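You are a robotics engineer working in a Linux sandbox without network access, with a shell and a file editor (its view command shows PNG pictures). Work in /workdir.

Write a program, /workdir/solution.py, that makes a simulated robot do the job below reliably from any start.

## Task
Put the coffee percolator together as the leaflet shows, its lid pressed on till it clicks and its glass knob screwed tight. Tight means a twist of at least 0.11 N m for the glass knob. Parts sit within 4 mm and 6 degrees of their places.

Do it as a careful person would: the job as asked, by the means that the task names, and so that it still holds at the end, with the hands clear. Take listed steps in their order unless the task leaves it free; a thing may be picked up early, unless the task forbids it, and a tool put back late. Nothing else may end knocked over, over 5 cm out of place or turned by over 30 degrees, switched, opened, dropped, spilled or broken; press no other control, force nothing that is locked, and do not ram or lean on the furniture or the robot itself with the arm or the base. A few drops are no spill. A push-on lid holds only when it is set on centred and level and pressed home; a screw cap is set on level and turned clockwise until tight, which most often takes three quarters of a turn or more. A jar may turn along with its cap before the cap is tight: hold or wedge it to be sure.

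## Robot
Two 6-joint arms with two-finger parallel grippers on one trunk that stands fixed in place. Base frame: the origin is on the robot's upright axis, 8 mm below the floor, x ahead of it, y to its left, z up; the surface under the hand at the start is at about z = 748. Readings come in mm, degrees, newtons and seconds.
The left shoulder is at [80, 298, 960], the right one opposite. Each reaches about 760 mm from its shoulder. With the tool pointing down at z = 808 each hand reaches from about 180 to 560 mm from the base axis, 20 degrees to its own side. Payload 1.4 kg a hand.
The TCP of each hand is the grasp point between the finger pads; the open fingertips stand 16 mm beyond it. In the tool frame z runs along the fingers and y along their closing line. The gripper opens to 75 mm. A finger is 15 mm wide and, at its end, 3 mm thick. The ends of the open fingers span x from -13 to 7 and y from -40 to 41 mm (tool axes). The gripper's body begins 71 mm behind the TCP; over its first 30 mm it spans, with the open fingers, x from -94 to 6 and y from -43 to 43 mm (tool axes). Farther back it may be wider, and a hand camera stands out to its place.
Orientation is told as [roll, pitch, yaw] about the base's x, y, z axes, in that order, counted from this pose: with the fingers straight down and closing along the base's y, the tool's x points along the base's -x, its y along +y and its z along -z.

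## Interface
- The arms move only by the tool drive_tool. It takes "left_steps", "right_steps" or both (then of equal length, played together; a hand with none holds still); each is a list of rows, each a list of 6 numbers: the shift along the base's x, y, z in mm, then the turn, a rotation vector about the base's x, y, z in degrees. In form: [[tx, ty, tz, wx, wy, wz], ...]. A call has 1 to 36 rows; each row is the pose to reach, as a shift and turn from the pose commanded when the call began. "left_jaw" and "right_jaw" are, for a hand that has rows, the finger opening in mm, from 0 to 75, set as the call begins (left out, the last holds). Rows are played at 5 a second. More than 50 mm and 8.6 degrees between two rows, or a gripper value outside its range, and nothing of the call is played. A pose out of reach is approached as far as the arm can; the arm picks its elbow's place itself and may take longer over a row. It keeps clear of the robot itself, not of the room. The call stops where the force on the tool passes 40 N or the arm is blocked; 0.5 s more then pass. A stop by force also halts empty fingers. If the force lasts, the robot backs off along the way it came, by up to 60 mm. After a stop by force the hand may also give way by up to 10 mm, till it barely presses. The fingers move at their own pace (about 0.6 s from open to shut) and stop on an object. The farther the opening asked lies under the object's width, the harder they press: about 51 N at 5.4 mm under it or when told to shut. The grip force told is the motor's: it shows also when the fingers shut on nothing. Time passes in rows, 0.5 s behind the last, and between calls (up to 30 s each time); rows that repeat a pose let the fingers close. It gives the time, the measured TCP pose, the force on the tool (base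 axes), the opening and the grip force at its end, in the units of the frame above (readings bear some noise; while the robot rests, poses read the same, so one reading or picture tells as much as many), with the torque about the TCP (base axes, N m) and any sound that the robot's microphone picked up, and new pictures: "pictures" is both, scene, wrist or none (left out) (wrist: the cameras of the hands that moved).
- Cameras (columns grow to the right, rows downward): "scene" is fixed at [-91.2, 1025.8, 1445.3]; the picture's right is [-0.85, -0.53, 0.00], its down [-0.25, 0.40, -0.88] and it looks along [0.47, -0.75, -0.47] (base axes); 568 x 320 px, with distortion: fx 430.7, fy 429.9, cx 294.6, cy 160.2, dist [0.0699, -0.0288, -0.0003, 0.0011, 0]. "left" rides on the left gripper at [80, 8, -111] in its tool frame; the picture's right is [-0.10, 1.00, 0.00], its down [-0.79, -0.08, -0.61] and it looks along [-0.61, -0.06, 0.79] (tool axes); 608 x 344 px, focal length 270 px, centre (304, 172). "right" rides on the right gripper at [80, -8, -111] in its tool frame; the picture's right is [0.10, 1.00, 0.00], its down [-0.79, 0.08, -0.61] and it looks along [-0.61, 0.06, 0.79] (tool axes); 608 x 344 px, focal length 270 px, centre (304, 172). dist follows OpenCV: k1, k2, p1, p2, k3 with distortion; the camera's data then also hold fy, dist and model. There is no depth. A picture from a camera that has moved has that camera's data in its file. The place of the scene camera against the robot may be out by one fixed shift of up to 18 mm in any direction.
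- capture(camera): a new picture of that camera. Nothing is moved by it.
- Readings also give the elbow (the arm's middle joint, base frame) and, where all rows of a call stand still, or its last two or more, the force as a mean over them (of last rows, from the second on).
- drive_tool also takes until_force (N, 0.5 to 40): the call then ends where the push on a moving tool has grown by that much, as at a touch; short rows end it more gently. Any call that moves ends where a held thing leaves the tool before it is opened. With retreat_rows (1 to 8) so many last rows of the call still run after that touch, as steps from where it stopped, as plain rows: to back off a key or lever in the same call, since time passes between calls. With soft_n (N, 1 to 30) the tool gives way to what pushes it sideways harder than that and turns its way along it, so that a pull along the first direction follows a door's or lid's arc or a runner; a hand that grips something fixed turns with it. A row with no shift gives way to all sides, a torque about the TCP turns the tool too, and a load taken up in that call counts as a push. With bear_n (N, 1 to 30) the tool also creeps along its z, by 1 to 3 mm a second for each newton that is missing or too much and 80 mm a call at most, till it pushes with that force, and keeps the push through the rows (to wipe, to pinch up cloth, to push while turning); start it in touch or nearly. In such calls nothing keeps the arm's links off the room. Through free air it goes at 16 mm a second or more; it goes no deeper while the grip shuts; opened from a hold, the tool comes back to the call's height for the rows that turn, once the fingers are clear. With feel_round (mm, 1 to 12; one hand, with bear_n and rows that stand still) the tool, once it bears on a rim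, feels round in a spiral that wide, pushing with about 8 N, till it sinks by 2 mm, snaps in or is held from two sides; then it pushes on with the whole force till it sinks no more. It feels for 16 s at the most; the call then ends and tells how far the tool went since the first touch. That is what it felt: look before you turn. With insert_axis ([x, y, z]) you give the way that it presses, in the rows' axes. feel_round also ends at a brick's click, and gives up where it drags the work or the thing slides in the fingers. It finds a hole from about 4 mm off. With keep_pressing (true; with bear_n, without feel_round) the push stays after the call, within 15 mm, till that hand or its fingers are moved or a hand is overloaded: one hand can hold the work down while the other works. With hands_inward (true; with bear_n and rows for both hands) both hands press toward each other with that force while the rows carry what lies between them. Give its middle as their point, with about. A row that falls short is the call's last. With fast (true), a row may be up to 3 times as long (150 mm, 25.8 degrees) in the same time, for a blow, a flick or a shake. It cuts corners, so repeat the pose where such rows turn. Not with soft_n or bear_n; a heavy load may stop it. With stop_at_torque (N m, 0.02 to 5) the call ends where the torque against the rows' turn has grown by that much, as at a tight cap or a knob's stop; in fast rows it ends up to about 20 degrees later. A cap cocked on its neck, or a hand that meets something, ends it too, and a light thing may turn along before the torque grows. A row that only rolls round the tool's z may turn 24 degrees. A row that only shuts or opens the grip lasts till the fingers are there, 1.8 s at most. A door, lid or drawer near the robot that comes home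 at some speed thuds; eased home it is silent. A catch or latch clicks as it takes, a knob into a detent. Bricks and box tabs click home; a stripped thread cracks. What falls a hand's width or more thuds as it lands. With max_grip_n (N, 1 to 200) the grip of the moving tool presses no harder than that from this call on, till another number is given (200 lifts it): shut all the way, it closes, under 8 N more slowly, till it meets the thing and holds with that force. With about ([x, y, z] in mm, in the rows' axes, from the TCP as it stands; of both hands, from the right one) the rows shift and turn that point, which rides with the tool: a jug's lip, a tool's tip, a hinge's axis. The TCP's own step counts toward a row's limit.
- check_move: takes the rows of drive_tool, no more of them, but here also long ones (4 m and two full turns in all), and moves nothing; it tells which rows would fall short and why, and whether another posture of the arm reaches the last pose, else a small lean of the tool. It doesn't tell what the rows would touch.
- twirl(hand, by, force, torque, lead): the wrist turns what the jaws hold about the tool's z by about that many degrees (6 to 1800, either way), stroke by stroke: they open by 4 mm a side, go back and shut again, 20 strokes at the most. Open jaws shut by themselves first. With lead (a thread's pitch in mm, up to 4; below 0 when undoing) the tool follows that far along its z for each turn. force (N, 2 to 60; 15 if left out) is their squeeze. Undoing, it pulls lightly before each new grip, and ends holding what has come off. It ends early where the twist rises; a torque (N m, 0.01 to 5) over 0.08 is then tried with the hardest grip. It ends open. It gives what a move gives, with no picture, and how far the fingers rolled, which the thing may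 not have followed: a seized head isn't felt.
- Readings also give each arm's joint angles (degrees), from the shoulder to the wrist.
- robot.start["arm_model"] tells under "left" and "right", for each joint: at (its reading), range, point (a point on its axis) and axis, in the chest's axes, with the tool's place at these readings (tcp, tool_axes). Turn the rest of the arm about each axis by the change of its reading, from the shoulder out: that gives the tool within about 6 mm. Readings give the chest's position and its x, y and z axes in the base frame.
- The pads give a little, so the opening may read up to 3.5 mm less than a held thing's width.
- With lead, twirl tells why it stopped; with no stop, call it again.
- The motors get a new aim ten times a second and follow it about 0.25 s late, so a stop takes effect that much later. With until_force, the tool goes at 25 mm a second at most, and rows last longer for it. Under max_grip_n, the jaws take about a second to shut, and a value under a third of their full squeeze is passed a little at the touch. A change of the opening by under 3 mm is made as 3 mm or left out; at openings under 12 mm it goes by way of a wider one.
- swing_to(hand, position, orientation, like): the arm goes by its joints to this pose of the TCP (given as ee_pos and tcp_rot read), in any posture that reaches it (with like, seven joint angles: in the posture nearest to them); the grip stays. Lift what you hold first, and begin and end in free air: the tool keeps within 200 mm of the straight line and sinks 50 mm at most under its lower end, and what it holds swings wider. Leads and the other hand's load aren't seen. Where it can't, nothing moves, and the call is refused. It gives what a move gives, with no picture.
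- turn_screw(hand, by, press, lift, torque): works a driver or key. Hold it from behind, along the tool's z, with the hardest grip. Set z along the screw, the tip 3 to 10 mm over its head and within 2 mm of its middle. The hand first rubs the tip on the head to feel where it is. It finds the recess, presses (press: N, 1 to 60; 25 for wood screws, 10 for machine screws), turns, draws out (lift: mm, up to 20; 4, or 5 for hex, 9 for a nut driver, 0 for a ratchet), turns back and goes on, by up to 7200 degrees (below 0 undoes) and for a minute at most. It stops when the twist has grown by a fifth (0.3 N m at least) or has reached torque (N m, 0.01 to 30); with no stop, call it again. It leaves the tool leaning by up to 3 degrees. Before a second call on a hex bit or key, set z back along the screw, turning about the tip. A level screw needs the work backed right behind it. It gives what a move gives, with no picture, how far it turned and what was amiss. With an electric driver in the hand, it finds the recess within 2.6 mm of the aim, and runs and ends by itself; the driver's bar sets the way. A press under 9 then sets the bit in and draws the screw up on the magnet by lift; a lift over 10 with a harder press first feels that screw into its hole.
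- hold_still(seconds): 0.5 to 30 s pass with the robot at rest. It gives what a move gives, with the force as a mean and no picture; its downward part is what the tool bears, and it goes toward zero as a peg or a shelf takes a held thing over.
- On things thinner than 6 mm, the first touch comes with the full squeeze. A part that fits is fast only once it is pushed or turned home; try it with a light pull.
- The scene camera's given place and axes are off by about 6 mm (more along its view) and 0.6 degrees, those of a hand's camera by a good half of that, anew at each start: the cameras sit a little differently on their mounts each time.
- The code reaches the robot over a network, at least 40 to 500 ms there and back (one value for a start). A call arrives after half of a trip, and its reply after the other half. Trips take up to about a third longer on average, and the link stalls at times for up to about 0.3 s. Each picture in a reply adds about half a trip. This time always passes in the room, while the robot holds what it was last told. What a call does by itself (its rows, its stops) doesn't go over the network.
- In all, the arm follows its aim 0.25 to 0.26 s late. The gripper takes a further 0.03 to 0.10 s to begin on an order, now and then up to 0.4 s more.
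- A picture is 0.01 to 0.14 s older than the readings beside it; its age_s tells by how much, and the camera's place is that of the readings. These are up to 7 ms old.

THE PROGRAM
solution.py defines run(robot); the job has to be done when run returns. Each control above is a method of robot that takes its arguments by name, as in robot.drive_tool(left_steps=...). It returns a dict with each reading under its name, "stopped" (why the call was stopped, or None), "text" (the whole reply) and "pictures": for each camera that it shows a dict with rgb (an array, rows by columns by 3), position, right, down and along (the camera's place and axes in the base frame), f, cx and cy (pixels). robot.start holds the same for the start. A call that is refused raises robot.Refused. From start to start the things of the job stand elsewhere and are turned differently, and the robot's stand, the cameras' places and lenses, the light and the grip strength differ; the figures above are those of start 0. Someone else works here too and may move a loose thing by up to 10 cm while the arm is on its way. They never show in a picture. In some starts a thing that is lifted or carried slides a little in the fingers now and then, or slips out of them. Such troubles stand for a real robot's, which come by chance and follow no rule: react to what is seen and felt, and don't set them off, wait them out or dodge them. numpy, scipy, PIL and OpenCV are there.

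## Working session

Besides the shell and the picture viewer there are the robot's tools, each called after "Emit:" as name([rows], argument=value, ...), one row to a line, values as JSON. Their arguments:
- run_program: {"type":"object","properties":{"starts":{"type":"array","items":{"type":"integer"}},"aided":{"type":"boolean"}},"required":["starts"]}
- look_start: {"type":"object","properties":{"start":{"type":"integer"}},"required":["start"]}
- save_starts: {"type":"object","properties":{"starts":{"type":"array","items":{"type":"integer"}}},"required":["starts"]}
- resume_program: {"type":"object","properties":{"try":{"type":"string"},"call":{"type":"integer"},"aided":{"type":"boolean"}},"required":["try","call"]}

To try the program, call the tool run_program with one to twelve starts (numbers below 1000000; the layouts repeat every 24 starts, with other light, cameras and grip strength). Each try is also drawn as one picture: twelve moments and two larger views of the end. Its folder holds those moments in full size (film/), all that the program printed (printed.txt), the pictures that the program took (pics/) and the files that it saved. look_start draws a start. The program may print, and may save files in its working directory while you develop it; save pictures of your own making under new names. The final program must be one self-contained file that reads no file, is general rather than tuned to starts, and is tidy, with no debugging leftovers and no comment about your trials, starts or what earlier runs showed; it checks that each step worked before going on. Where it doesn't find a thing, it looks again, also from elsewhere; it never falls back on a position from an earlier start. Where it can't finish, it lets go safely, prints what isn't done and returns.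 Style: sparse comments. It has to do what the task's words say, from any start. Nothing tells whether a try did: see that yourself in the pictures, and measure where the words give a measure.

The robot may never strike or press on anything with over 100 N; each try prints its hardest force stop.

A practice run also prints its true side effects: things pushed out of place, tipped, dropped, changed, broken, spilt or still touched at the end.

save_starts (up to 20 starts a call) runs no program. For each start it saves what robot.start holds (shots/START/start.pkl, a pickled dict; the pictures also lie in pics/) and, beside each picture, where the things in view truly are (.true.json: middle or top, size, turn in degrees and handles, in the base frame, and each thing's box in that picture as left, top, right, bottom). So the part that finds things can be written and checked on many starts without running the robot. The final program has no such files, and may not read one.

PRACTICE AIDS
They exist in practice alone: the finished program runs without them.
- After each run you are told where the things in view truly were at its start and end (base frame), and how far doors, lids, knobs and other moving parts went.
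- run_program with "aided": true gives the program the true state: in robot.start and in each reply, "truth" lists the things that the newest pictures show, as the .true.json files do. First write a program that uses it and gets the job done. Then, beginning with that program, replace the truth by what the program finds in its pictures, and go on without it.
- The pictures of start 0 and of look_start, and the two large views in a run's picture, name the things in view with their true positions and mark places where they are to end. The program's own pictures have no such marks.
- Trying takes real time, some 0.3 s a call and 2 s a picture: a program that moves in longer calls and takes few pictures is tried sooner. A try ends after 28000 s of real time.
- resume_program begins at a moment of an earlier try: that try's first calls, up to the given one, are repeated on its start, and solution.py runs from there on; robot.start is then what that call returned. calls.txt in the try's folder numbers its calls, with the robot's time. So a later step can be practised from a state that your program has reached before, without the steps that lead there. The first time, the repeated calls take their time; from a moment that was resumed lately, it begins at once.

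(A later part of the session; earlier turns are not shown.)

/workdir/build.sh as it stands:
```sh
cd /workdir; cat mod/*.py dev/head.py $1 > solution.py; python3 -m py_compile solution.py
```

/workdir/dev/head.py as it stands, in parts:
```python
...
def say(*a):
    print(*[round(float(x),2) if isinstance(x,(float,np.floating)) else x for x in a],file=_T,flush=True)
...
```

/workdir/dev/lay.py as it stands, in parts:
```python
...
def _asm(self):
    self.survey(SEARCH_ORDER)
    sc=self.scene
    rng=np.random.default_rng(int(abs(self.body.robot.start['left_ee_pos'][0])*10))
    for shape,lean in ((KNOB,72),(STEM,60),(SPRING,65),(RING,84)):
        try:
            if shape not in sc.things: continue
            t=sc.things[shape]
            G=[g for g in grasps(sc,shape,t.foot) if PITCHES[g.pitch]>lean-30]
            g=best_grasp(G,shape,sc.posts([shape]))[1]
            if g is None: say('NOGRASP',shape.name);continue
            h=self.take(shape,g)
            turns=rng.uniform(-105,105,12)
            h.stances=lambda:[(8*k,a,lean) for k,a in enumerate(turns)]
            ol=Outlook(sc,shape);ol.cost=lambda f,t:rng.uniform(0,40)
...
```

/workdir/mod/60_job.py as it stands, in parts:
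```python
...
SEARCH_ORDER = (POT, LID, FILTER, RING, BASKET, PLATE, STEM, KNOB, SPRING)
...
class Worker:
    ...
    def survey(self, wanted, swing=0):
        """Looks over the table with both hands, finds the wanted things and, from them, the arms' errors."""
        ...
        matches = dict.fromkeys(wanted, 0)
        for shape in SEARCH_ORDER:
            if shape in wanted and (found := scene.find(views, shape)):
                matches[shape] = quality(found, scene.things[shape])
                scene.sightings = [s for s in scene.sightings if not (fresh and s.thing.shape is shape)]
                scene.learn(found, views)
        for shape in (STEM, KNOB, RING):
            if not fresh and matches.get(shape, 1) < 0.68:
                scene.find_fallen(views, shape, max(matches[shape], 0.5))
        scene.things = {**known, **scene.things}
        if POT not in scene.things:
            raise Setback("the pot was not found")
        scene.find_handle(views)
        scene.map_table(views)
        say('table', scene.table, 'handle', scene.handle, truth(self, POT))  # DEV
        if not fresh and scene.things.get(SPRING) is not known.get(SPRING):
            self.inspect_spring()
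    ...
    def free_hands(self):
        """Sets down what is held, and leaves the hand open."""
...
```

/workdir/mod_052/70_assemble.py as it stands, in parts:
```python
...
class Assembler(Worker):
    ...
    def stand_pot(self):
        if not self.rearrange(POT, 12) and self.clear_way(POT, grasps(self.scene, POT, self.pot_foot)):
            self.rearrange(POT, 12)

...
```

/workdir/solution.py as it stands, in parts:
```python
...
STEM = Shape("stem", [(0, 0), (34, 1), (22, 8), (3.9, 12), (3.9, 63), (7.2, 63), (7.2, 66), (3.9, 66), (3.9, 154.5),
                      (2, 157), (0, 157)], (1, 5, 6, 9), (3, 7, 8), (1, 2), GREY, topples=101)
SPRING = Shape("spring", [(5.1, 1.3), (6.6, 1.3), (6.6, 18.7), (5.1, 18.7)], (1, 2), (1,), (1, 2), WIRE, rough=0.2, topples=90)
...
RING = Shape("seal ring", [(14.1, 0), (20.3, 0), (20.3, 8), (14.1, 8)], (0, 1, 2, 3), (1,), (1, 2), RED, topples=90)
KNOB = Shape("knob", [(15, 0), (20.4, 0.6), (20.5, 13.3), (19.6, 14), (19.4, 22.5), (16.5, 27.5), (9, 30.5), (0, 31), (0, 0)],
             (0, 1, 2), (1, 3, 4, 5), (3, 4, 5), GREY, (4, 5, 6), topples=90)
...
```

```bash
cd /workdir && cat mod/40_scene.py mod/10_shapes.py; cat dev/head.py
```

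```text
# ---------------------------------------------------------------- the table and what is on it

AREA_LOW, AREA_HIGH = np.array([140, -620]), np.array([940, 620])
CELL = 5
HANDLE = np.array([(70, 0, 119), (85, 0, 119), (100, 0, 105), (100, 0, 90), (100, 0, 75), (100, 0, 60), (85, 0, 42), (70, 0, 42)])
SPOUT = np.array([(-62, 0, 130), (-68, 0, 136), (-60, 5, 136), (-60, -5, 136)])
POSTS = {POT: [(0, 60, 152), (75, 13, 128), (97, 13, 128), (-66, 17, 143)], STEM: [(0, 34, 10), (0, 12, 160)],
         LID: [(0, 57, 15), (0, 35, 22), (0, 13, 39)], PLATE: [(0, 46, 3), (0, 11, 15)]}
IMPOSSIBLE = 1000


class Scene:
    def __init__(self, arms):
        self.arms = arms
        self.table = 742.0
        self.things = {}
        self.sightings = []
        self.handle = 0.0
        self.crown_top = POT_HEIGHT
        self.bare = np.zeros((AREA_HIGH - AREA_LOW) // CELL, bool)
        self.room = np.zeros(self.bare.shape)

    def others(self, shape):
        return [thing for thing in self.things.values() if thing.shape is not shape]

    def places(self, step):
        return grid(*(np.arange(low, high, step) for low, high in zip(AREA_LOW, AREA_HIGH)), [self.table])

    def refine(self, doubts=(20, 20)):
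        for doubt in doubts:
            self.table = adjust(self.sightings, self.table, self.arms, doubt=doubt)

    def spot_alone(self, view, shape):
        """Finds a coloured part in a single view whose place is only roughly known."""
        places = likely_places([view], shape, self.places(5))
        for place in peaks(places, likeness([view], shape, places), 1, 0):
            ray = place + shape.height / 2 * UP - view.X[:3, 3]
            places = place + grid(span(12, 2), span(12, 2), span(0.12, 0.03)) @ np.array([(1, 0, 0), (0, 1, 0), ray])
            scores = likeness([view], shape, places)
            thing = Thing(shape, pose(places[scores.argmax()]), (30, 30, 20, 3, 3, 1), False)
            found = fit([view], [thing], self.table, sigmas=(4, 3, 2, 2, 1.5, 1, 0.8), slack=0.01)
            if scores.max() > 0.2 and quality(found, thing) > 0.5 and found[0].share > 0.6:
                return found
        return []

    def calibrate(self, views):
        """Finds the arms' errors from the coloured parts, seen from several places."""
        self.sightings = []
        for shape in (POT, LID, FILTER, RING):
            found = [s for view in views for s in self.spot_alone(view, shape)]
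            groups = [[s for s in found if norm(s.thing.foot - lead.thing.foot) < 50] for lead in found]
            group = max(groups, key=len, default=[])
            if len(group) > 1:
                thing = Thing(shape, pose(np.mean([s.thing.foot for s in group], 0)))
                for s in group:
                    s.thing = thing
                self.sightings += group
        self.refine((1e5, 1e3, 100, 20, 20))
        for view in views:
            view.update()

    def search(self, views, shape, places):
        """The best match of a shape standing at one of the places: its score, the thing and its sightings."""
        others = self.others(shape)
        for other in others:
            if other.on_table:
                places = places[norm((places - other.foot)[:, :2], axis=1) > shape.radius + other.shape.radius - 8]
        places = likely_places(views, shape, places)
        best = (0, None)
        for place in peaks(places, likeness(views, shape, places, others), 3, 15):
            close = place + grid(span(3, 1), span(3, 1), [0])
            scores = likeness(views, shape, close, others)
            if scores.max() > best[0]:
                best = scores.max(), close[scores.argmax()]
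        if best[1] is None:
            return 0, None, []
        thing = Thing(shape, pose(best[1]))
        return best[0], thing, fit(views, [thing], self.table, others, (2, 1.5, 1, 0.8), slack=1.0)

    def find(self, views, shape):
        """Looks for a standing part all over the table, and notes where it is."""
        score, thing, found = self.search(views, shape, self.places(3))
        say('  find', shape.name, score, thing and thing.foot, thing and quality(found, thing))  # DEV
        if score <= (0.1 if shape is SPRING else 0.22):
            return []
        self.things[shape] = thing
        return found

    def find_fallen(self, views, shape, to_beat):
        """Looks for a part lying on its side where the table was bare, and notes it if its edges fit better than this."""
        others, places = self.others(shape), self.places(CELL)
        middles = places + Thing(shape, shape.leaning(shape.rests[0])).middle
        new, seen = np.zeros((2, len(places)))
        for view in views:
            watched = view.without(others) & (self.room_at(view.on_plane(self.table)) > 2 * CELL)
            at = view.index(view.pixels(middles))
            new += watched[at] * np.sqrt(cv2.blur(np.float32(watched & (view.layers[TABLE] < 80)), (15, 15))[at])
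            seen += watched[at]
        slack = (3, 8, 5 + shape.height / 6, 15, 1.5, 1)
        for place in peaks(places, new / (seen + 2), 3, 50):
            near = [view for view in views if view.clear[view.index(view.pixels(place))]]
            things = [Thing(shape, pose(place, turn * UP) @ shape.leaning(lean), slack, False, shape.height / 2)
                      for lean in shape.rests for turn in range(0, 360, 30)]
            for k in np.argsort([seek(near, thing, others) for thing in things if near])[-3:]:
                match = quality(fit(near, [things[k]], self.table, others, slack=0.01), things[k])
                say('  fallen?', shape.name, match, to_beat, things[k].middle.round(), round(bearing(things[k].X[:3, 2])))  # DEV
                if match > to_beat:
                    self.things[shape], to_beat = things[k], match

    def learn(self, sightings, views):
        self.sightings += [s for s in sightings if s.quality > 0.5 and s.thing.shape not in (SPRING, KNOB)]
        self.refine()
        for view in views:
            view.update()

    def find_handle(self, views):
        angles = np.arange(0, 360, 3)
        pot = self.things[POT]
        spots = np.array([apply(pose(pot.foot, (0, 0, angle)), np.vstack([HANDLE, SPOUT])) for angle in angles])
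        scores = np.zeros(len(angles))
        for view in views:
            at = view.index(view.pixels(spots))
            blue = view.layers[BLUE][at] / 127 - view.layers[TABLE][at] / 127 - 0.3
            scores += (blue * view.without(self.things.values())[at]).sum(1)
        self.handle = angles[scores.argmax()]

    def map_table(self, views):
        """Notes where bare table was seen or a part stands, and how far each place is from anything else."""
        places = self.places(CELL)
        bare = self.bare.ravel()
        for view in views:
            at = view.index(view.pixels(places))
            steep = unit(view.X[:3, 3] - places)[:, 2] > 0.5
            bare |= view.clear[at] & steep & (view.layers[TABLE][at] > 80)
        for thing in self.things.values():
            bare |= norm((places - thing.foot)[:, :2], axis=1) < thing.shape.radius + 9
        closed = cv2.morphologyEx(self.bare.astype("u1"), cv2.MORPH_CLOSE, np.ones((3, 3), "u1"))
        self.room = cv2.distanceTransform(np.pad(closed, 1), cv2.DIST_L2, 5)[1:-1, 1:-1] * CELL

    def room_at(self, points):
        cells = np.clip(np.round((points[..., :2] - AREA_LOW) / CELL).astype(int), 0, np.array(self.room.shape) - 1)
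        return self.room[cells[..., 0], cells[..., 1]]

    def posts_of(self, shape, foot, turn=0):
        """A part as upright cylinders: x, y, radius and top."""
        own = POSTS.get(shape, [(0, shape.radius, shape.height + 2)]) + [(0, 25, self.crown_top)] * (shape is POT)
        return np.array([(*(foot + away * direction(self.handle + turn))[:2], r, self.table + z) for away, r, z in own])

    def posts(self, but=()):
        things = [thing for shape, thing in self.things.items() if shape not in but]
        standing = [self.posts_of(thing.shape, thing.foot) for thing in things if not thing.fallen]
        lying = [(x, y, thing.shape.radius + 2, 2 * z - self.table)
                 for thing in things if thing.fallen for x, y, z in (thing.foot, thing.middle, thing.top)]
        return np.vstack([(0, 0, 90, 1500), *standing, *lying])

    def strangeness(self, points):
        """A cost for points that are low over places which are not bare."""
        return 4 * np.sqrt(((points[:, 2] < self.table + 55) & (self.room_at(points) == 0)).sum())


def gap_to(points, posts):
    aside = np.hypot(points[:, :1] - posts[:, 0], points[:, 1:2] - posts[:, 1]) - posts[:, 2]
    return np.maximum(aside, points[:, 2:] - posts[:, 3]).min()


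def nearness(gap):
    return max(14 - gap, 0) ** 2 / 2 + IMPOSSIBLE * (gap < 3)


# ---------------------------------------------------------------- the parts

BLUE, GOLD, RED, GREY, WIRE, TABLE = range(8, 14)
POT_HEIGHT = 150.0


@dataclass(eq=False)
class Shape:
    """A solid of revolution. Rims, walls, faces and brows (rims seen only in outline) index its (r, z) profile.

    Rests are the tilts in which it can come to lie, the first one on its side.
    """
    name: str
    profile: np.ndarray
    rims: tuple
    walls: tuple
    faces: tuple
    colour: int
    brows: tuple = ()
    rough: float = 0.05
    rests: tuple = ()

    def __post_init__(self):
        self.profile = np.array(self.profile, float)
        self.radius, self.height = self.profile.max(0)

    def hides(self, points, eye):
        length = norm(eye - points, axis=1, keepdims=True)
        ray = (eye - points) / length
        r, z = self.profile.T
        dr, dz = (np.roll(self.profile, -1, 0) - self.profile).T
        dz = np.where(abs(dz) < 1e-3, 1e-3, dz)
        r0, r1 = r + dr / dz * (points[:, 2:] - z), dr / dz * ray[:, 2:]
        a = (ray[:, :2] ** 2).sum(1, keepdims=True) - r1 * r1
        b = (points[:, :2] * ray[:, :2]).sum(1, keepdims=True) - r0 * r1
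        c = (points[:, :2] ** 2).sum(1, keepdims=True) - r0 * r0
        disc = b * b - a * c
        hidden = np.zeros(len(points), bool)
        for sign in (-1, 1):
            t = (-b + sign * np.sqrt(np.maximum(disc, 0))) / (a + 1e-12)
            s = (points[:, 2:] + t * ray[:, 2:] - z) / dz
            hidden |= ((disc > 0) & (t > 0.5) & (t < length) & (s >= 0) & (s <= 1)).any(1)
        return hidden

    def edges(self, eye, step):
        """Points and tangents of the edges that are seen from the eye."""
        points, tangents = [], []
        for i in self.rims + self.brows:
            r, z = self.profile[i]
            n = int(np.clip(2 * np.pi * r / step, 8, 160))
            angle = bearing(eye) + (np.arange(n) + 0.5) * 360 / n
            if i in self.brows:
                slopes = np.diff(self.profile[i - 1:i + 2], axis=0)
                facing = [dz * (direction(angle) @ eye - r) > dr * (eye[2] - z) for dr, dz in slopes]
                angle = angle[facing[0] != facing[1]]
            points.append(r * direction(angle) + z * UP)
            tangents.append(direction(angle + 90))
        away = norm(eye[:2]) + 1e-6
        for i in self.walls:
            (r, z), (dr, dz) = self.profile[i], self.profile[i + 1] - self.profile[i]
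            cosine = (r + dr / dz * (eye[2] - z)) / away
            if abs(cosine) < 1:
                n = int(np.clip(np.hypot(dr, dz) * away / norm(eye) / step, 1, 40))
                s = (np.arange(n)[:, None] + 0.5) / n
                for sign in (-1, 1):
                    out = direction(bearing(eye) + sign * np.arccos(cosine) / RAD)
                    points.append((r + s * dr) * out + (z + s * dz) * UP)
                    tangents.append(np.tile(unit(dr * out + dz * UP), (n, 1)))
        points, tangents = np.vstack(points), np.vstack(tangents)
        seen = ~self.hides(points, eye)
        return points[seen], tangents[seen]

    @cached_property
    def skin(self):
        spots = [self.profile[i] * (1 - s) + self.profile[i + 1] * s for i in self.faces for s in (0.3, 0.7)]
        return np.vstack([r * direction(np.arange(0, 360, 30) + 15 * k) + z * UP for k, (r, z) in enumerate(spots)])

    @cached_property
    def hull(self):
        return np.vstack([r * direction(np.arange(0, 360, 20)) + z * UP for r, z in self.profile])

    def leaning(self, lean):
        """Its pose on a table when it leans that far along x, with its middle over the origin."""
        X = pose((-self.height / 2 * np.sin(lean * RAD), 0, 0), (0, lean, 0))
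        return shifted(X, -min(apply(X, self.hull)[:, 2].min(), 0) * UP)

    @lru_cache(maxsize=4000)
    def pattern(self, away, above):
        """Edges, coloured spots and surrounding table as seen from a camera at (away, 0, above)."""
        eye = np.array([away, 0.0, above])
        around = (self.radius + 8) * direction(np.arange(0, 360, 24))
        step = np.clip(self.radius / 5, 2, 10)
        return *self.edges(eye, step), self.skin[~self.hides(self.skin, eye)], around[~self.hides(around, eye)]


POT = Shape("pot", [(0, 0), (55, 0), (55, 146.7), (56, 146.7), (56, 150), (52.4, 150), (52.4, 90), (52.4, 3), (0, 3)],
            (1, 3, 4, 5), (1,), (1, 5), BLUE)
STEM = Shape("stem", [(0, 0), (34, 1), (22, 8), (3.9, 12), (3.9, 63), (7.2, 63), (7.2, 66), (3.9, 66), (3.9, 154.5),
                      (2, 157), (0, 157)], (1, 5, 6, 9), (3, 7, 8), (1, 2), GREY, rests=(101,))
SPRING = Shape("spring", [(5.1, 1.3), (6.6, 1.3), (6.6, 18.7), (5.1, 18.7)], (1, 2), (1,), (1, 2), WIRE, rough=0.2, rests=(90,))
BASKET = Shape("basket", [(4.5, 0), (44.5, 0), (44.5, 40), (43.1, 40), (43.1, 2), (7.3, 2), (7.3, 39.5), (4.5, 39.5)],
               (1, 2, 3, 6, 7), (1, 5), (3, 4), GREY)
FILTER = Shape("filter", [(8, 0), (38, 0), (38, 30.3), (39.5, 30.3), (39.5, 33), (36.5, 33), (36.5, 2), (10.8, 2),
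                          (10.8, 33), (8, 33)], (1, 3, 4, 5, 7, 8), (1, 7), (1, 5, 6), GOLD)
PLATE = Shape("plate", [(4.3, 0), (45.3, 0), (45.3, 3), (10.7, 3), (10.7, 14), (4.3, 14)], (1, 2, 3, 4, 5), (3,), (2,), GREY)
LID = Shape("lid", [(51.5, 0), (51.5, 8), (56.3, 8), (56.3, 10.2), (22, 20.5), (13, 20.5), (13, 36), (11, 38),
                    (8.7, 38.2), (8.7, 18)], (0, 3, 7, 8), (5,), (3,), BLUE)
CLOSED_POT = Shape("pot", [*POT.profile[:5], *(LID.profile[2:] + (0, 142)), (0, 160)], (1, 3, 6, 10, 11), (1, 8), (1, 6), BLUE)
RING = Shape("seal ring", [(14.1, 0), (20.3, 0), (20.3, 8), (14.1, 8)], (0, 1, 2, 3), (1,), (1, 2), RED, rests=(90,))
KNOB = Shape("knob", [(15, 0), (20.4, 0.6), (20.5, 13.3), (19.6, 14), (19.4, 22.5), (16.5, 27.5), (9, 30.5), (0, 31), (0, 0)],
             (0, 1, 2), (1, 3, 4, 5), (3, 4, 5), GREY, (4, 5, 6), rests=(92, 147, 180))
PARTS = (STEM, SPRING, BASKET, FILTER, PLATE, LID, RING, KNOB)


@dataclass(eq=False)
class Thing:
    """A part at a pose, with the pose expected of it and how far it may lie from that."""
    shape: Shape
    X: np.ndarray
    slack: tuple = (60, 60, 0.2, 0.1, 0.1, 1)
    on_table: bool = True
    pivot: float = 0.0

    def __post_init__(self):
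        self.expected = self.X.copy()

    @property
    def spread(self):
        return carry(pose(self.pivot * UP), np.eye(4)) * self.slack

    @property
    def foot(self):
        return self.X[:3, 3]

    @property
    def middle(self):
        return apply(self.X, self.shape.height / 2 * UP)

    @property
    def fallen(self):
        return tilt(self.X) > 45

    @property
    def top(self):
        return apply(self.X, self.shape.height * UP)


import pickle as _pk
_F=open('log.pkl','wb');_T=open('log.txt','w')
np.set_printoptions(precision=2,suppress=True,linewidth=200)
def log(*a):
    _pk.dump(a,_F);_F.flush()
def say(*a):
    print(*[round(float(x),2) if isinstance(x,(float,np.floating)) else x for x in a],file=_T,flush=True)
_N={'percolator pot':POT,'pump stem':STEM,'stem spring':SPRING,'coffee basket':BASKET,'mesh filter':FILTER,'spreader plate':PLATE,'percolator lid':LID,'seal ring':RING,'glass knob':KNOB}
def true_rel(job,shape):
    T={_N[t['name']]:t for t in job.body.reply.get('truth') or [] if t['name'] in _N}
    if POT not in T or shape not in T: return ''
    f=lambda t:np.r_[t['centre'][:2],t['foot_top_z'][0]]
    return 'T%s t%s'%((f(T[shape])-f(T[POT])+13.3*direction(T[POT]['yaw'])).round(1),T[shape]['tilt'])
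_K=[0]
def show(v,things,tag):
    import os
    os.makedirs('my',exist_ok=True);scale=2
    im=cv2.resize((255*(v.rgb/255)**.8).astype('u1'),None,fx=scale,fy=scale,interpolation=cv2.INTER_CUBIC)
    for t in things:
        Z=inv(v.X)@t.X;eye=inv(Z)[:3,3];P,_=t.shape.edges(eye,4*norm(eye)/v.f);x=apply(Z,P);uv=v.project(x);ok=v.clear[v.index(uv)]&(x[:,2]>20)
        for o in things:
            if o is not t: I=inv(o.X)@t.X;ok&=~o.shape.hides(apply(I,P),apply(I,eye))
        for q in (uv[ok]+.5)*scale-.5: cv2.circle(im,tuple(np.round(q*4).astype(int)),2,(0,255,0),-1,cv2.LINE_AA,2)
    _K[0]+=1;cv2.imwrite('my/%03d_%s_%s.jpg'%(_K[0],tag,v.arm.name[0]),im[::-1,::-1,::-1])
    print('#%d'%_K[0],end='',file=_T)
_C=[0]
def called(control,r):
    _C[0]+=1
    t=r['text']
    if r.get('stopped'): say('  !stopped',_C[0],r['stopped'])
    for line in t.split('\n'):
        if any(w in line.lower() for w in ('sound','click','thud','crack','heard','approached')): say('  !',_C[0],line[:300])
class _P(_pk.Pickler):
    def persistent_id(s,o):
        if isinstance(o,Body): return 'BODY'
        if isinstance(o,Shape) or isinstance(o,type):
            for k,v in globals().items():
                if v is o and k.isidentifier() and k!='Rotation': return k
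def checkpoint(job,tag):
    with open('ck_%d.pkl'%_C[0],'wb') as f: _P(f).dump(job)
    say('== ck',_C[0],tag,job.body.reply['clock'])
def restore(robot,path):
    body=Body(robot)
    class U(_pk.Unpickler):
        def persistent_load(s,k): return body if k=='BODY' else globals()[k]
    _C[0]=int(path.split('_')[-1][:-4])
    return U(open(path,'rb')).load()
def truth(job,shape):
    for t in job.body.reply.get('truth') or []:
        if _N.get(t['name']) is shape: return t['centre'],t['foot_top_z'],'yaw',t['yaw'],'tilt',t['tilt']

def qs(found): return [(round(float(s.quality),2),s.count) for s in found]
def report(job,tag,views,pot,part,found):
    for v in views: show(v,[pot,part],tag)
    rel=inv(pot.X)@part.X
    say(' '+tag,part.shape.name[:4],rel[:3,3].round(1),'t%.1f'%tilt(rel),qs(found),true_rel(job,part.shape),true_rel(job,STEM) if tag=='held' and part.shape in(SPRING,BASKET,FILTER,PLATE) else '')
def finish(job):
    say('END',[s.name for s in job.done],job.body.reply['clock'],_C[0])
_A=Assembler
Arm.adrift=False
def _make(robot):
    import os
    if robot.start['clock']>0:
        job=restore(robot,open('/workdir/resume.txt').read().strip())
        job.body.call('hold_still',seconds=.5);job.fetched=set(job.fetched)
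        return job
    return _A(robot)
_run=run
def run(robot):
    global Assembler
    Assembler=_make
    try: _run(robot)
    except Exception:
        import traceback;say(traceback.format_exc());raise

_look=Worker.look
def _logged_look(self,arm):
    view=_look(self,arm)
    log('view', arm.name, self.body.reply, [(a.errors.copy(), a.mount, a.table_tint) for a in self.arms], self.scene.table)
    return view
Worker.look=_logged_look
```

```bash
cd /workdir && cat mod/50_plan.py
```

```text
# ---------------------------------------------------------------- planning

FINGERTIP, PAD = np.array([6.8, 0, 15.5]), np.array([1, 0, 8])
BACK = pose((0, 0, -55))
PITCHES = np.r_[15:45:3, 45:54:1.5, 54:60:0.75, 60:80:3]
STEM_TIP, TUBE_TOP, NECK_TOP = 161.0, 129.0, 180.0
RELAY_COST = 45
ARMS_APART = 55


@dataclass
class Handling:
    """How a part is gripped: across its middle, or by a wall at some radius.

    Meets, let_go and sits are heights of its foot above the pot's.
    """
    grips: tuple
    width: float
    force: float
    steepest: float
    meets: float
    let_go: float
    sits: float
    wall: float = 0
    fallen_grips: tuple = ()


HANDLING = {
    POT: Handling((128, 133, 138), 16, 200, 0, 0, 0, 0, wall=54),
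    STEM: Handling((128,), 12, 40, 54, 150, 4, 4, fallen_grips=(128, 95, 35)),
    SPRING: Handling((9, 12), 15, 15, 50, STEM_TIP, 122, 70, fallen_grips=(10,)),
    BASKET: Handling((18, 26), 15, 40, 50, STEM_TIP, 118, 90),
    FILTER: Handling((13, 22), 22, 30, 45, STEM_TIP, 108, 93),
    PLATE: Handling((5, 7), 22, 40, 50, STEM_TIP, 137, 130),
    LID: Handling((22, 27), 26, 40, 36, 150, 142, 142),
    RING: Handling((4,), 6, 15, 36, NECK_TOP, 176, 162, wall=17.2, fallen_grips=(4,)),
    KNOB: Handling((3.5, 8), 41, 25, 36, NECK_TOP, 178, 170.1, fallen_grips=(7,)),
}


def filled(pieces):
    points = np.vstack([(piece[:, None] * s + piece * (1 - s)).reshape(-1, 3) for piece in pieces for s in (0.17, 0.33, 0.5)])
    return thinned(np.vstack([*pieces, points]))


def thinned(points):
    return points[np.unique(np.round(points / 14), axis=0, return_index=True)[1]]


@lru_cache
def hand_points(opening):
    return filled([*hand_pieces(opening), *CAMERA_PIECES, grid((-80, -8), (-36, 36), (-275, -200))])


def forearm_points(arm, X):
    elbow, wrist = (frame[:3, 3] for frame in chain(arm.side, solve_joints(arm.side, X)[0])[2:4])
    aside = 30 * direction(bearing(wrist - elbow) + 90)
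    return np.vstack([np.linspace(elbow, wrist, 10) - 35 * UP + side * aside for side in (-1, 0, 1)])


def strain(arm, X):
    """A cost for poses near or past the arm's limits."""
    errors = arm.errors.reshape(7, 6)
    q = solve_joints(arm.side, shifted(X, -errors[0, :3]))[0] - (errors[:6, 3:] * JOINT_AXES).sum(1)
    stretch = solve_joints(arm.side, X)[1] - np.clip(direction(q[..., 0]) @ errors[0, :3], -8, 3)
    camera = (X @ arm.mount)[..., :3, 3] - errors[0, :3]
    past = np.max([np.maximum(JOINT_LOW - q, q - JOINT_HIGH).max(-1) * 4, stretch - FULL_STRETCH, 200 - stretch,
                   np.minimum(TRUNK_FRONT - camera[..., 0], TRUNK_TOP - camera[..., 2])], 0)
    return np.maximum(past + 24, 0) ** 2 / 40 + IMPOSSIBLE * (past > 0)


def grasp_pose(place, heading, pitch):
    X = tool_pose((0, 0, 0), heading, pitch)
    return shifted(X, place - apply(X, FINGERTIP) - 1.5 * ramp(pitch, 50, 27) * direction(heading))


def within_reach(arm, X, pivot=FINGERTIP, most=3, spare=0):
    """Leans the tool a little about the pivot if the elbow would otherwise not have this many degrees to spare."""
    leaning = (X @ pose(pivot, (0, -lean, 0)) @ pose(-pivot) for lean in np.arange(0, most + 0.1, 0.5))
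    return next((Y for Y in leaning if (q := arm.joints_for(Y)) is not None and q[2] > JOINT_LOW[2] + spare), X)


def stages(poses):
    return [between(A, B, s) for A, B in zip(poses, poses[1:]) for s in np.linspace(0, 1, 2 + int(distance(A, B) / 25))[1:]]


def sweep(points, *poses):
    return np.vstack([apply(X, points) for X in stages(poses)])


def space_taken(arm, points, *poses):
    return thinned(np.vstack([part for X in (poses[0], *stages(poses)) for part in (apply(X, points), forearm_points(arm, X))]))


def way_up(arm, X, points, posts, level):
    """The cost and end of the best straight way from X to where the hand and its load are above this level."""
    rise = level - apply(X, points)[:, 2].min()
    if rise <= 0:
        return 0, X
    inward = bearing(arm.root - X[:3, 3])
    options = []
    for back, aside in [(0, 0), *product((25, 60, 100, 160), (0, -50, 50))]:
        end = shifted(X, rise * UP + back * direction(inward + aside))
        cost = 3 * strain(arm, end) + back / 50
        if cost < IMPOSSIBLE:
            cost += nearness(gap_to(sweep(points, X, end), posts))
        options.append((cost, end))
        if cost < 4:
            break
    return min(options, key=first)


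def route(scene, arm, start, goal, points, heights=(), but=()):
    """The cost and poses of a way that leads over everything, or at one of the given heights if that is clear."""
    posts = scene.posts(but)
    options = []
    for level in (*np.add(scene.table, heights), max(posts[1:, 3].max(initial=0), scene.table + 160) + 30):
        (up, A), (down, B) = (way_up(arm, X, points, posts, level) for X in (start, goal))
        across = sweep(points, A, B)
        sway = 4 + 8 * norm(A[2, :3] - B[2, :3])
        cost = up + down + nearness(gap_to(across, posts) - sway) + scene.strangeness(across) + (level - scene.table) / 30
        cost += strain(arm, between(A, B, 0.5)) + IMPOSSIBLE * (across[:, 2].min() < scene.table + 10)
        options.append((cost, [X for X in (A, B) if X is not start and X is not goal] + [goal]))
    return min(options, key=first)


def work_costs(arm, shape, pot_foot):
    """For each pitch, the cost of putting the part into a pot that stands there."""
    handling = HANDLING[shape]
    X = pose(pot_foot + handling.grips[0] * UP, (0, 0, bearing(pot_foot - arm.root))) @ UPRIGHT_GRASPS
    costs = sum(strain(arm, shifted(X, height * UP)) for height in (handling.let_go, max(handling.meets, STEM_TIP) + 32))
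    return costs + IMPOSSIBLE * (PITCHES > handling.steepest)


UPRIGHT_GRASPS = np.array([grasp_pose(np.zeros(3), 0, pitch) for pitch in PITCHES])


@dataclass(eq=False)
class Grasp:
    arm: Arm
    X: np.ndarray
    pitch: int
    height: float
    cost: float
    points: np.ndarray
    pull: np.ndarray = None


@lru_cache
def approach_points(shape):
    return thinned(np.vstack([hand_points(HANDLING[shape].width + 22) - (0, 0, back) for back in (0, 22, 44, 66)]))


def grounding(scene, X):
    gap = apply(X, np.vstack([CAMERA_PIECES[0], HAND_PIECES[0], FINGER_PIECES[2]]))[:, 2].min() - scene.table
    return max(10 - gap, 0) ** 2 / 4 + IMPOSSIBLE * (gap < 1)


def grasp_at(scene, shape, arm, X, pitch, height, cost):
    points = np.vstack([apply(X, approach_points(shape)), forearm_points(arm, X)])
    cost += grounding(scene, X) + scene.strangeness(points)
    return Grasp(arm, X, pitch, height, cost, points[points[:, 2] < max(scene.table + 230, X[2, 3])])


def fallen_poses(scene, thing, height, end):
    """Costs and poses for gripping a lying part, heading to its top (end 0) or foot (180) and leaning away from its foot."""
    handling, axis = HANDLING[thing.shape], thing.X[:3, 2]
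    fingers = np.vstack(hand_pieces(handling.width + 22)[:2]) + (0, 0, 3)
    skews = (0, -25, 25) if thing.shape is SPRING else (0,)
    for side, aside, roll, pitch in product({-handling.wall, handling.wall}, skews, span(90, 15), range(-38, 60, 6)):
        X = pose(apply(thing.X, height * UP), roll * axis) @ tool_pose((0, 0, 0), bearing(axis) + end + aside, pitch)
        X = X @ pose((0, side, 0) - PAD)
        slope, too_low = abs(X[2, 1]), max(scene.table + 2 - apply(X, fingers)[:, 2].min(), 0)
        if slope < 0.55 and too_low < 5:
            yield abs(aside) / 3 + 20 * slope + too_low + (58 - pitch if end else pitch + 38), shifted(X, too_low * UP)


def fallen_grasps(scene, thing, arm, height, end):
    options = []
    for cost, X in fallen_poses(scene, thing, height, end):
        cost += 2 * strain(arm, np.array([X, X @ BACK])).max()
        if cost < IMPOSSIBLE:
            grasp = grasp_at(scene, thing.shape, arm, X, 0, height, cost)
            if thing.shape is STEM:
                grasp.cost += nearness(hands_gap(grasp.points, apply(thing.X, STEM.hull[STEM.hull[:, 2] < 10])) - 3)
            line_of_sight = apply(X, np.linspace(arm.mount[:3, 3], PAD, 10)[:-3])
            options.append(replace(grasp, points=np.vstack([grasp.points, line_of_sight])))
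    return sorted(options, key=lambda grasp: grasp.cost)


def hooks(scene, foot):
    """Rolled on its side the hand reaches farther, and a corner of the shut fingers can pull the plate by its hole."""
    options = []
    for arm, aside, roll, pitch in product(scene.arms, span(24, 12), (-80, -60, 60, 80), range(44, 72, 2)):
        heading = bearing(foot - arm.root)
        X = tool_pose((0, 0, 0), heading + aside, pitch) @ pose(turn=roll * UP)
        X = shifted(X, foot + (PLATE.height + 2) * UP + 3 * direction(heading) - apply(X, FINGERTIP))
        options.append(grasp_at(scene, PLATE, arm, X, -1, 0, 2 * strain(arm, X) + 2 * pitch + abs(aside) / 3))
        options[-1].pull = -55 * direction(heading)
        options[-1].points = np.vstack([options[-1].points, options[-1].points + options[-1].pull])
    return options


def grasps(scene, shape, foot):
    """All ways to get at a part that stands there, cheapest first."""
    handling = HANDLING[shape]
    options = []
    for arm, aside, height, side in product(scene.arms, span(60, 12), handling.grips, {-handling.wall, handling.wall}):
        heading = bearing(foot - arm.root) + aside
        poses = pose(foot + height * UP + side * direction(heading + 90), (0, 0, heading)) @ UPRIGHT_GRASPS
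        costs = (abs(PITCHES - (40 if shape in (POT, STEM) else 24)) / 6) ** 1.5 + (aside / 25) ** 2
        costs += 2 * np.maximum(strain(arm, poses), strain(arm, poses @ BACK))
        costs += 3 * (height - handling.grips[0]) + max(-arm.side * foot[1], 0) / 30
        if shape is POT:
            wall_spanned = (POT_HEIGHT - height) * np.tan(PITCHES * RAD)
            costs += IMPOSSIBLE * ((wall_spanned > 33) | (abs(np.cos((heading - scene.handle) * RAD)) < 0.55))
        options += [grasp_at(scene, shape, arm, poses[k], k, height, costs[k]) for k in np.flatnonzero(costs < IMPOSSIBLE)]
    if shape is PLATE and all(grasp.cost > 2 * RELAY_COST for grasp in options):
        options = hooks(scene, foot)
    return sorted((grasp for grasp in options if grasp.cost < IMPOSSIBLE), key=lambda grasp: grasp.cost)


def best_grasp(options, shape, posts, pot_foot=None):
    """The cheapest grasp among the posts, and its cost. Given the pot's place, it must also serve to put the part in."""
    best, work = (IMPOSSIBLE, None), {}
    for grasp in options:
        cost = grasp.cost
        if cost >= best[0]:
            break
        if pot_foot is not None:
            if grasp.arm not in work:
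                work[grasp.arm] = work_costs(grasp.arm, shape, pot_foot)
            cost += work[grasp.arm][grasp.pitch]
        if cost < best[0]:
            best = min(best, (cost + nearness(gap_to(grasp.points, posts)), grasp), key=first)
    return best


class Outlook:
    """Rates how hard the rest of the job would be with one thing standing elsewhere."""

    def __init__(self, scene, moved):
        self.scene, self.moved = scene, moved
        self.parts = [shape for shape in PARTS if shape in scene.things or shape is moved]
        self.options, self.posts = {}, {}
        for i, shape in enumerate(self.parts):
            self.posts[shape] = scene.posts([moved, *self.parts[:i + 1]])
            if shape is not moved:
                options = grasps(scene, shape, scene.things[shape].foot)
                for grasp in options:
                    grasp.cost += min(nearness(gap_to(grasp.points, self.posts[shape])), 2 * RELAY_COST)
                self.options[shape] = sorted(options, key=lambda grasp: grasp.cost)

    def reach_cost(self, places):
        near, far = np.sort([norm((places - arm.root)[..., :2], axis=-1) for arm in self.scene.arms], 0)
        cost = np.maximum(abs(near - 420) - 50, 0) ** 2 / 300
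        return cost + np.maximum(far - 540, 0) ** 2 / (600 if self.moved is POT else 6000)

    def cost(self, foot, turn=0):
        own = self.scene.posts_of(self.moved, foot, turn)
        pot_foot = foot if self.moved is POT else self.scene.things[POT].foot
        total = self.reach_cost(foot)
        for shape in self.parts:
            if shape is self.moved:
                return total + best_grasp(grasps(self.scene, shape, foot), shape, self.posts[shape], pot_foot)[0]
            effort = best_grasp(self.options[shape], shape, own, pot_foot)[0]
            if effort > RELAY_COST:
                effort = min(effort, RELAY_COST + best_grasp(self.options[shape], shape, own)[0], 300)
            total += effort
        return total

    def free_places(self, arm, count):
        places, posts = self.scene.places(10), self.scene.posts([self.moved])
        places = places[norm((places - arm.root)[:, :2], axis=1) < 670]
        gap = (norm(places[:, None, :2] - posts[:, :2], axis=2) - posts[:, 2]).min(1) - self.moved.radius
        room = self.scene.room_at(places) - self.moved.radius
        costs = self.reach_cost(places) + np.maximum(70 - gap, 0) ** 2 / 100 + np.maximum(45 - room, 0) ** 2 / 60
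        return peaks(places, (gap > 14) * (room > 8) / (1 + costs), count, 25 if self.moved is POT else 50)


def stand_for(outlook, start, hold):
    """The best place to set down a held thing: its cost, the poses that lead to just above it, and the turn."""
    scene, shape, arm, Z = outlook.scene, hold.shape, hold.arm, hold.Z
    held = start @ Z
    body = np.vstack([shape.hull, apply(pose(turn=(0, 0, scene.handle - bearing(held[:3, 0]))), np.vstack([HANDLE, SPOUT]))])
    points = np.vstack([hand_points(HANDLING[shape].width + 22), apply(Z, body if shape is POT else shape.hull)])
    posts, options = scene.posts([shape]), []
    for foot in outlook.free_places(arm, 40 if shape is POT else 12):
        later = None
        for cost, aside, lean in hold.stances():
            heading = bearing(foot - arm.root) + aside
            down, turn = pose(foot, (0, 0, heading)) @ shape.leaning(lean) @ inv(Z), heading - bearing(held[:3, 0])
            X = shifted(down, 14 * UP)
            near = np.vstack([apply(down, points), apply(down @ BACK, hand_points(50))])
            cost += strain(arm, np.array([X, down @ BACK])).max() + grounding(scene, down)
            cost += nearness(gap_to(near, posts)) + scene.strangeness(near)
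            if cost < IMPOSSIBLE:
                later = outlook.cost(foot, turn) if later is None or shape is POT else later
                options.append((cost + later + norm(foot - held[:3, 3]) / 60, X, turn))
    best = (3 * IMPOSSIBLE, None, 0)
    for cost, X, turn in sorted(options, key=first)[:40]:
        if cost < best[0]:
            way, poses = route(scene, arm, start, X, points, (14, 60), [shape])
            best = min(best, (cost + way, poses, turn), key=first)
    return best


def looking_at(arm, target, heading, pitch, away):
    X = tool_pose((0, 0, 0), heading, pitch)
    return shifted(X, target - apply(X @ arm.mount, away * unit(np.array([0, -0.12, 1]))))


def hands_gap(points, others):
    return cKDTree(others).query(points, distance_upper_bound=200)[0].min()


def lookout(scene, arm, target, busy, heading_of_other, best_pitch):
    """A pose from which this arm sees the target well and from the side, clear of the other arm's points."""
    points, posts = hand_points(75), scene.posts()
    options = []
    for aside, pitch, away in product(span(45, 15), (20, 30, 40), (250, 280, 320, 370, 430)):
        heading = bearing(target - arm.root) + aside
        X = looking_at(arm, target, heading, pitch, away)
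        cost = strain(arm, X) + away / 20 + abs(pitch - best_pitch) / 3 + abs(aside) / 20
        cost += 20 * np.cos((heading - heading_of_other) * RAD) ** 2
        if cost < min(options, key=first, default=[IMPOSSIBLE])[0]:
            cost += nearness(gap_to(apply(X, points), posts) - 12)
            cost += nearness(hands_gap(space_taken(arm, points, X), busy) - ARMS_APART + 10)
        options.append((cost, X))
    return min(options, key=first)[1]
```

```bash
cd /workdir && python3 - <<'E'
from dev.ed import sub
sub('60','max(matches[shape], 0.5))','max(matches[shape], 0.47))')
s=open('dev/lay.py').read()
s=s.replace("    sc=self.scene\n","    sc=self.scene\n    try: self.stand_pot()\n    except Setback as e:\n        say('SETBACK pot',e);self.free_hands();self.survey(SEARCH_ORDER)\n",1)
s=s.replace("((KNOB,72),(STEM,60),(SPRING,65),(RING,84))","((KNOB,72),)")
open('dev/lay.py','w').write(s)
E
sh build.sh dev/lay.py; ls runs | tail -8
```

```text
052_start500
052_start501
052_start502
052_start503
053_start13
053_start14
053_start2
053_start6
```

Emit:
run_program(starts=[503,300,301,302,304,306], aided=true)

```text
start 503: the program ran to its end; ended at 133 s after 66 calls; force stops 0; side effects: none; picture: runs/054_start503/film.png
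truly, at the start (base frame, mm): percolator pot middle [517.0, -96.0, 813.0], turned 170.0 degrees; pump stem middle [649.0, 38.0, 817.0], turned 11.0 degrees; stem spring middle [672.0, -246.0, 748.0], turned -12.0 degrees; coffee basket middle [529.0, 78.0, 758.0], turned 67.0 degrees; mesh filter middle [386.0, 163.0, 755.0], turned 26.0 degrees; spreader plate middle [554.0, -238.0, 745.0], turned 14.0 degrees; seal ring middle [379.0, 7.0, 742.0], turned 45.0 degrees; percolator lid middle [377.0, -277.0, 757.0], turned 67.0 degrees; glass knob middle [369.0, -121.0, 754.0], turned -32.0 degrees; cover thumb nut middle [456.0, 337.0, 744.0], turned -96.0 degrees
truly, at the end (base frame, mm): percolator pot middle [466.0, -129.0, 813.0], turned -170.0 degrees; pump stem middle [649.0, 38.0, 817.0], turned 11.0 degrees; stem spring middle [672.0, -246.0, 748.0], turned -12.0 degrees; coffee basket middle [529.0, 78.0, 758.0], turned 67.0 degrees; mesh filter middle [386.0, 163.0, 755.0], turned 26.0 degrees; spreader plate middle [554.0, -238.0, 745.0], turned 14.0 degrees; seal ring middle [379.0, 7.0, 742.0], turned 45.0 degrees; percolator lid middle [377.0, -277.0, 757.0], turned 67.0 degrees; glass knob middle [407.0, -77.0, 754.0], turned -68.0 degrees; rubber grommet middle [387.0, -580.0, 745.0], turned -96.0 degrees; rubber grommet middle [381.0, -631.0, 745.0], turned -96.0 degrees; large burner cap middle [472.0, -577.0, 742.0], turned -96.0 degrees; panel cover middle [624.0, 264.0, 770.0], turned -6.0 degrees; burner thumb nut middle [376.0, -688.0, 744.0], turned -96.0 degrees; large flame ring middle [458.0, -665.0, 743.0], turned -96.0 degrees
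Not fitted: stem, spring, basket, filter, plate, lid, seal ring, knob

start 300: the program ran to its end; ended at 321 s after 151 calls; force stops 0; side effects: none; picture: runs/054_start300/film.png
truly, at the start (base frame, mm): percolator pot middle [521.0, -94.0, 814.0], turned -94.0 degrees; pump stem middle [650.0, -156.0, 817.0], turned -143.0 degrees; stem spring middle [382.0, -129.0, 749.0], turned 154.0 degrees; coffee basket middle [570.0, 77.0, 759.0], turned 173.0 degrees; mesh filter middle [392.0, 159.0, 755.0], turned -141.0 degrees; spreader plate middle [574.0, -346.0, 746.0], turned 140.0 degrees; seal ring middle [384.0, -10.0, 743.0], turned 90.0 degrees; percolator lid middle [406.0, -370.0, 758.0], turned -99.0 degrees; glass knob middle [374.0, -194.0, 754.0], turned -71.0 degrees; cover thumb nut middle [449.0, 309.0, 745.0], turned -96.0 degrees; cover thumb nut middle [457.0, 383.0, 745.0], turned -96.0 degrees; panel cover middle [618.0, 236.0, 770.0], turned -6.0 degrees
truly, at the end (base frame, mm): percolator pot middle [521.0, -94.0, 814.0], turned -94.0 degrees; pump stem middle [650.0, -156.0, 817.0], turned -143.0 degrees; stem spring middle [382.0, -129.0, 749.0], turned 154.0 degrees; coffee basket middle [570.0, 77.0, 759.0], turned 173.0 degrees; mesh filter middle [392.0, 159.0, 755.0], turned -141.0 degrees; spreader plate middle [574.0, -346.0, 746.0], turned 140.0 degrees; seal ring middle [384.0, -10.0, 743.0], turned 90.0 degrees; percolator lid middle [406.0, -370.0, 758.0], turned -99.0 degrees; glass knob middle [425.0, -218.0, 754.0], turned -172.0 degrees; cover thumb nut middle [450.0, 303.0, 745.0], turned -97.0 degrees; cover thumb nut middle [457.0, 383.0, 745.0], turned -96.0 degrees; rubber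 grommet middle [378.0, -608.0, 745.0], turned -96.0 degrees; spares holder middle [483.0, 582.0, 748.0], turned -96.0 degrees; large burner cap middle [464.0, -605.0, 743.0], turned -96.0 degrees; rubber grommet middle [373.0, -659.0, 745.0], turned -96.0 degrees; panel cover middle [627.0, 231.0, 770.0], turned -6.0 degrees
Not fitted: stem, spring, basket, filter, plate, lid, seal ring, knob

start 301: the program ran to its end; ended at 469 s after 196 calls; force stops 0; side effects: none; picture: runs/054_start301/film.png
truly, at the start (base frame, mm): percolator pot middle [598.0, 10.0, 815.0], turned -33.0 degrees; pump stem middle [630.0, 184.0, 819.0], turned 112.0 degrees; stem spring middle [331.0, 75.0, 750.0], turned 53.0 degrees; coffee basket middle [473.0, 221.0, 760.0], turned 94.0 degrees; mesh filter middle [325.0, 323.0, 757.0], turned 172.0 degrees; spreader plate middle [609.0, -161.0, 747.0], turned 15.0 degrees; seal ring middle [335.0, -37.0, 744.0], turned -144.0 degrees; percolator lid middle [435.0, -192.0, 759.0], turned -3.0 degrees; glass knob middle [440.0, 23.0, 756.0], turned -43.0 degrees; cover thumb nut middle [385.0, 437.0, 746.0], turned -91.0 degrees; panel cover middle [559.0, 377.0, 772.0], turned -1.0 degrees; cover thumb nut middle [387.0, 512.0, 746.0], turned -91.0 degrees
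truly, at the end (base frame, mm): percolator pot middle [523.0, -26.0, 815.0], turned -33.0 degrees; pump stem middle [630.0, 184.0, 819.0], turned 112.0 degrees; stem spring middle [331.0, 75.0, 750.0], turned 53.0 degrees; coffee basket middle [473.0, 221.0, 760.0], turned 94.0 degrees; mesh filter middle [325.0, 323.0, 757.0], turned 172.0 degrees; spreader plate middle [609.0, -161.0, 747.0], turned 15.0 degrees; seal ring middle [335.0, -37.0, 744.0], turned -144.0 degrees; percolator lid middle [435.0, -192.0, 759.0], turned -3.0 degrees; glass knob middle [382.0, 31.0, 756.0], turned -28.0 degrees; cover thumb nut middle [385.0, 437.0, 746.0], turned -91.0 degrees; rubber grommet middle [387.0, -482.0, 747.0], turned -91.0 degrees; cover thumb nut middle [387.0, 512.0, 746.0], turned -91.0 degrees; rubber grommet middle [385.0, -534.0, 747.0], turned -91.0 degrees; large burner cap middle [472.0, -473.0, 744.0], turned -91.0 degrees; panel cover middle [559.0, 377.0, 772.0], turned -1.0 degrees; burner thumb nut middle [384.0, -591.0, 746.0], turned -91.0 degrees
Not fitted: stem, spring, basket, filter, plate, lid, seal ring, knob

start 302: the program ran to its end; ended at 590 s after 251 calls; force stops 0; side effects: none; picture: runs/054_start302/film.png
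truly, at the start (base frame, mm): percolator pot middle [555.0, -109.0, 811.0], turned -146.0 degrees; pump stem middle [532.0, 180.0, 815.0], turned -129.0 degrees; stem spring middle [350.0, -12.0, 746.0], turned 154.0 degrees; coffee basket middle [450.0, 51.0, 756.0], turned -86.0 degrees; mesh filter middle [331.0, 196.0, 753.0], turned -97.0 degrees; spreader plate middle [573.0, -290.0, 743.0], turned -167.0 degrees; seal ring middle [324.0, -105.0, 740.0], turned 87.0 degrees; percolator lid middle [342.0, -239.0, 755.0], turned 60.0 degrees; glass knob middle [309.0, 95.0, 752.0], turned 173.0 degrees; cover thumb nut middle [338.0, 357.0, 742.0], turned -88.0 degrees; panel cover middle [514.0, 309.0, 768.0], turned 2.0 degrees; cover thumb nut middle [335.0, 432.0, 742.0], turned -88.0 degrees
truly, at the end (base frame, mm): percolator pot middle [467.0, -89.0, 811.0], turned -138.0 degrees; pump stem middle [532.0, 180.0, 815.0], turned -129.0 degrees; stem spring middle [341.0, 15.0, 746.0], turned 160.0 degrees; coffee basket middle [450.0, 51.0, 756.0], turned -86.0 degrees; mesh filter middle [331.0, 196.0, 753.0], turned -97.0 degrees; spreader plate middle [573.0, -290.0, 743.0], turned -167.0 degrees; seal ring middle [324.0, -105.0, 740.0], turned 87.0 degrees; percolator lid middle [342.0, -239.0, 755.0], turned 60.0 degrees; glass knob middle [477.0, -268.0, 757.0], turned 12.0 degrees; cover thumb nut middle [338.0, 357.0, 742.0], turned -88.0 degrees; cover thumb nut middle [335.0, 432.0, 742.0], turned -88.0 degrees; panel cover middle [514.0, 309.0, 768.0], turned 2.0 degrees; rubber grommet middle [396.0, -560.0, 743.0], turned -88.0 degrees; fuse panel middle [501.0, 528.0, 787.0], turned -88.0 degrees; large burner cap middle [481.0,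 -546.0, 740.0], turned -88.0 degrees; spares holder middle [332.0, 632.0, 746.0], turned -88.0 degrees
Not fitted: stem, spring, basket, filter, plate, lid, seal ring, knob

start 304: the program ran to its end; ended at 559 s after 215 calls; force stops 0; side effects: none; picture: runs/054_start304/film.png
truly, at the start (base frame, mm): percolator pot middle [624.0, 51.0, 817.0], turned 176.0 degrees; pump stem middle [618.0, 275.0, 821.0], turned -109.0 degrees; stem spring middle [389.0, 126.0, 752.0], turned 143.0 degrees; coffee basket middle [502.0, 200.0, 762.0], turned -180.0 degrees; mesh filter middle [373.0, 220.0, 759.0], turned -37.0 degrees; spreader plate middle [734.0, -159.0, 749.0], turned 110.0 degrees; seal ring middle [417.0, -110.0, 746.0], turned -29.0 degrees; percolator lid middle [544.0, -117.0, 761.0], turned -84.0 degrees; glass knob middle [438.0, 66.0, 758.0], turned -18.0 degrees; rubber grommet middle [502.0, -453.0, 749.0], turned -84.0 degrees; rubber grommet middle [507.0, -505.0, 749.0], turned -84.0 degrees; cover thumb nut middle [383.0, 458.0, 748.0], turned -84.0 degrees; large burner cap middle [585.0, -434.0, 746.0], turned -84.0 degrees; large flame ring middle [590.0, -523.0, 747.0], turned -84.0 degrees; panel cover middle [563.0, 421.0, 774.0], turned 6.0 degrees
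truly, at the end (base frame, mm): percolator pot middle [589.0, 43.0, 817.0], turned -151.0 degrees; pump stem middle [618.0, 275.0, 821.0], turned -109.0 degrees; stem spring middle [389.0, 126.0, 752.0], turned 143.0 degrees; coffee basket middle [502.0, 200.0, 762.0], turned -180.0 degrees; mesh filter middle [373.0, 220.0, 759.0], turned -37.0 degrees; spreader plate middle [734.0, -159.0, 749.0], turned 110.0 degrees; seal ring middle [417.0, -110.0, 746.0], turned -29.0 degrees; percolator lid middle [544.0, -117.0, 761.0], turned -84.0 degrees; glass knob middle [399.0, 334.0, 758.0], turned 77.0 degrees; cover thumb nut middle [383.0, 458.0, 748.0], turned -84.0 degrees; cover thumb nut middle [375.0, 533.0, 748.0], turned -84.0 degrees; rubber grommet middle [502.0, -453.0, 749.0], turned -84.0 degrees; panel cover middle [563.0, 421.0, 774.0], turned 6.0 degrees; rubber grommet middle [507.0, -505.0, 749.0], turned -84.0 degrees; burner thumb nut middle [513.0, -562.0, 748.0], turned -84.0 degrees; large burner cap middle [585.0, -434.0, 746.0], turned -84.0 degrees
Not fitted: stem, spring, basket, filter, plate, lid, seal ring, knob

start 306: the program ran to its end; ended at 68 s after 31 calls; force stops 0; side effects: none; picture: runs/054_start306/film.png
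truly, at the start (base frame, mm): percolator pot middle [428.0, -59.0, 818.0], turned -28.0 degrees; pump stem middle [630.0, 14.0, 822.0], turned -86.0 degrees; stem spring middle [348.0, 68.0, 753.0], turned -145.0 degrees; coffee basket middle [537.0, 176.0, 764.0], turned -89.0 degrees; mesh filter middle [407.0, 137.0, 760.0], turned -81.0 degrees; spreader plate middle [683.0, -201.0, 750.0], turned 155.0 degrees; seal ring middle [682.0, -79.0, 747.0], turned -19.0 degrees; percolator lid middle [523.0, -252.0, 762.0], turned -76.0 degrees; glass knob middle [413.0, -212.0, 759.0], turned -80.0 degrees; cover thumb nut middle [375.0, 456.0, 749.0], turned -84.0 degrees; cover thumb nut middle [384.0, 381.0, 749.0], turned -84.0 degrees; spares holder middle [358.0, 655.0, 753.0], turned -84.0 degrees; fuse panel middle [534.0, 564.0, 794.0], turned -84.0 degrees; panel cover middle [564.0, 346.0, 775.0], turned 6.0 degrees
truly, at the end (base frame, mm): percolator pot middle [428.0, -59.0, 818.0], turned -28.0 degrees; pump stem middle [630.0, 14.0, 822.0], turned -86.0 degrees; stem spring middle [348.0, 68.0, 753.0], turned -145.0 degrees; coffee basket middle [537.0, 176.0, 764.0], turned -89.0 degrees; mesh filter middle [407.0, 137.0, 760.0], turned -81.0 degrees; spreader plate middle [683.0, -201.0, 750.0], turned 155.0 degrees; seal ring middle [682.0, -79.0, 747.0], turned -19.0 degrees; percolator lid middle [523.0, -252.0, 762.0], turned -76.0 degrees; glass knob middle [441.0, -154.0, 759.0], turned -80.0 degrees; cover thumb nut middle [384.0, 381.0, 749.0], turned -84.0 degrees; cover thumb nut middle [375.0, 456.0, 749.0], turned -84.0 degrees; panel cover middle [564.0, 346.0, 775.0], turned 6.0 degrees; spares holder middle [358.0, 655.0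, 753.0], turned -84.0 degrees; fuse panel middle [534.0, 564.0, 794.0], turned -84.0 degrees; rubber grommet middle [517.0, -581.0, 750.0], turned -84.0 degrees; large burner cap middle [594.0, -509.0, 747.0], turned -84.0 degrees
Not fitted: stem, spring, basket, filter, plate, lid, seal ring, knob
```

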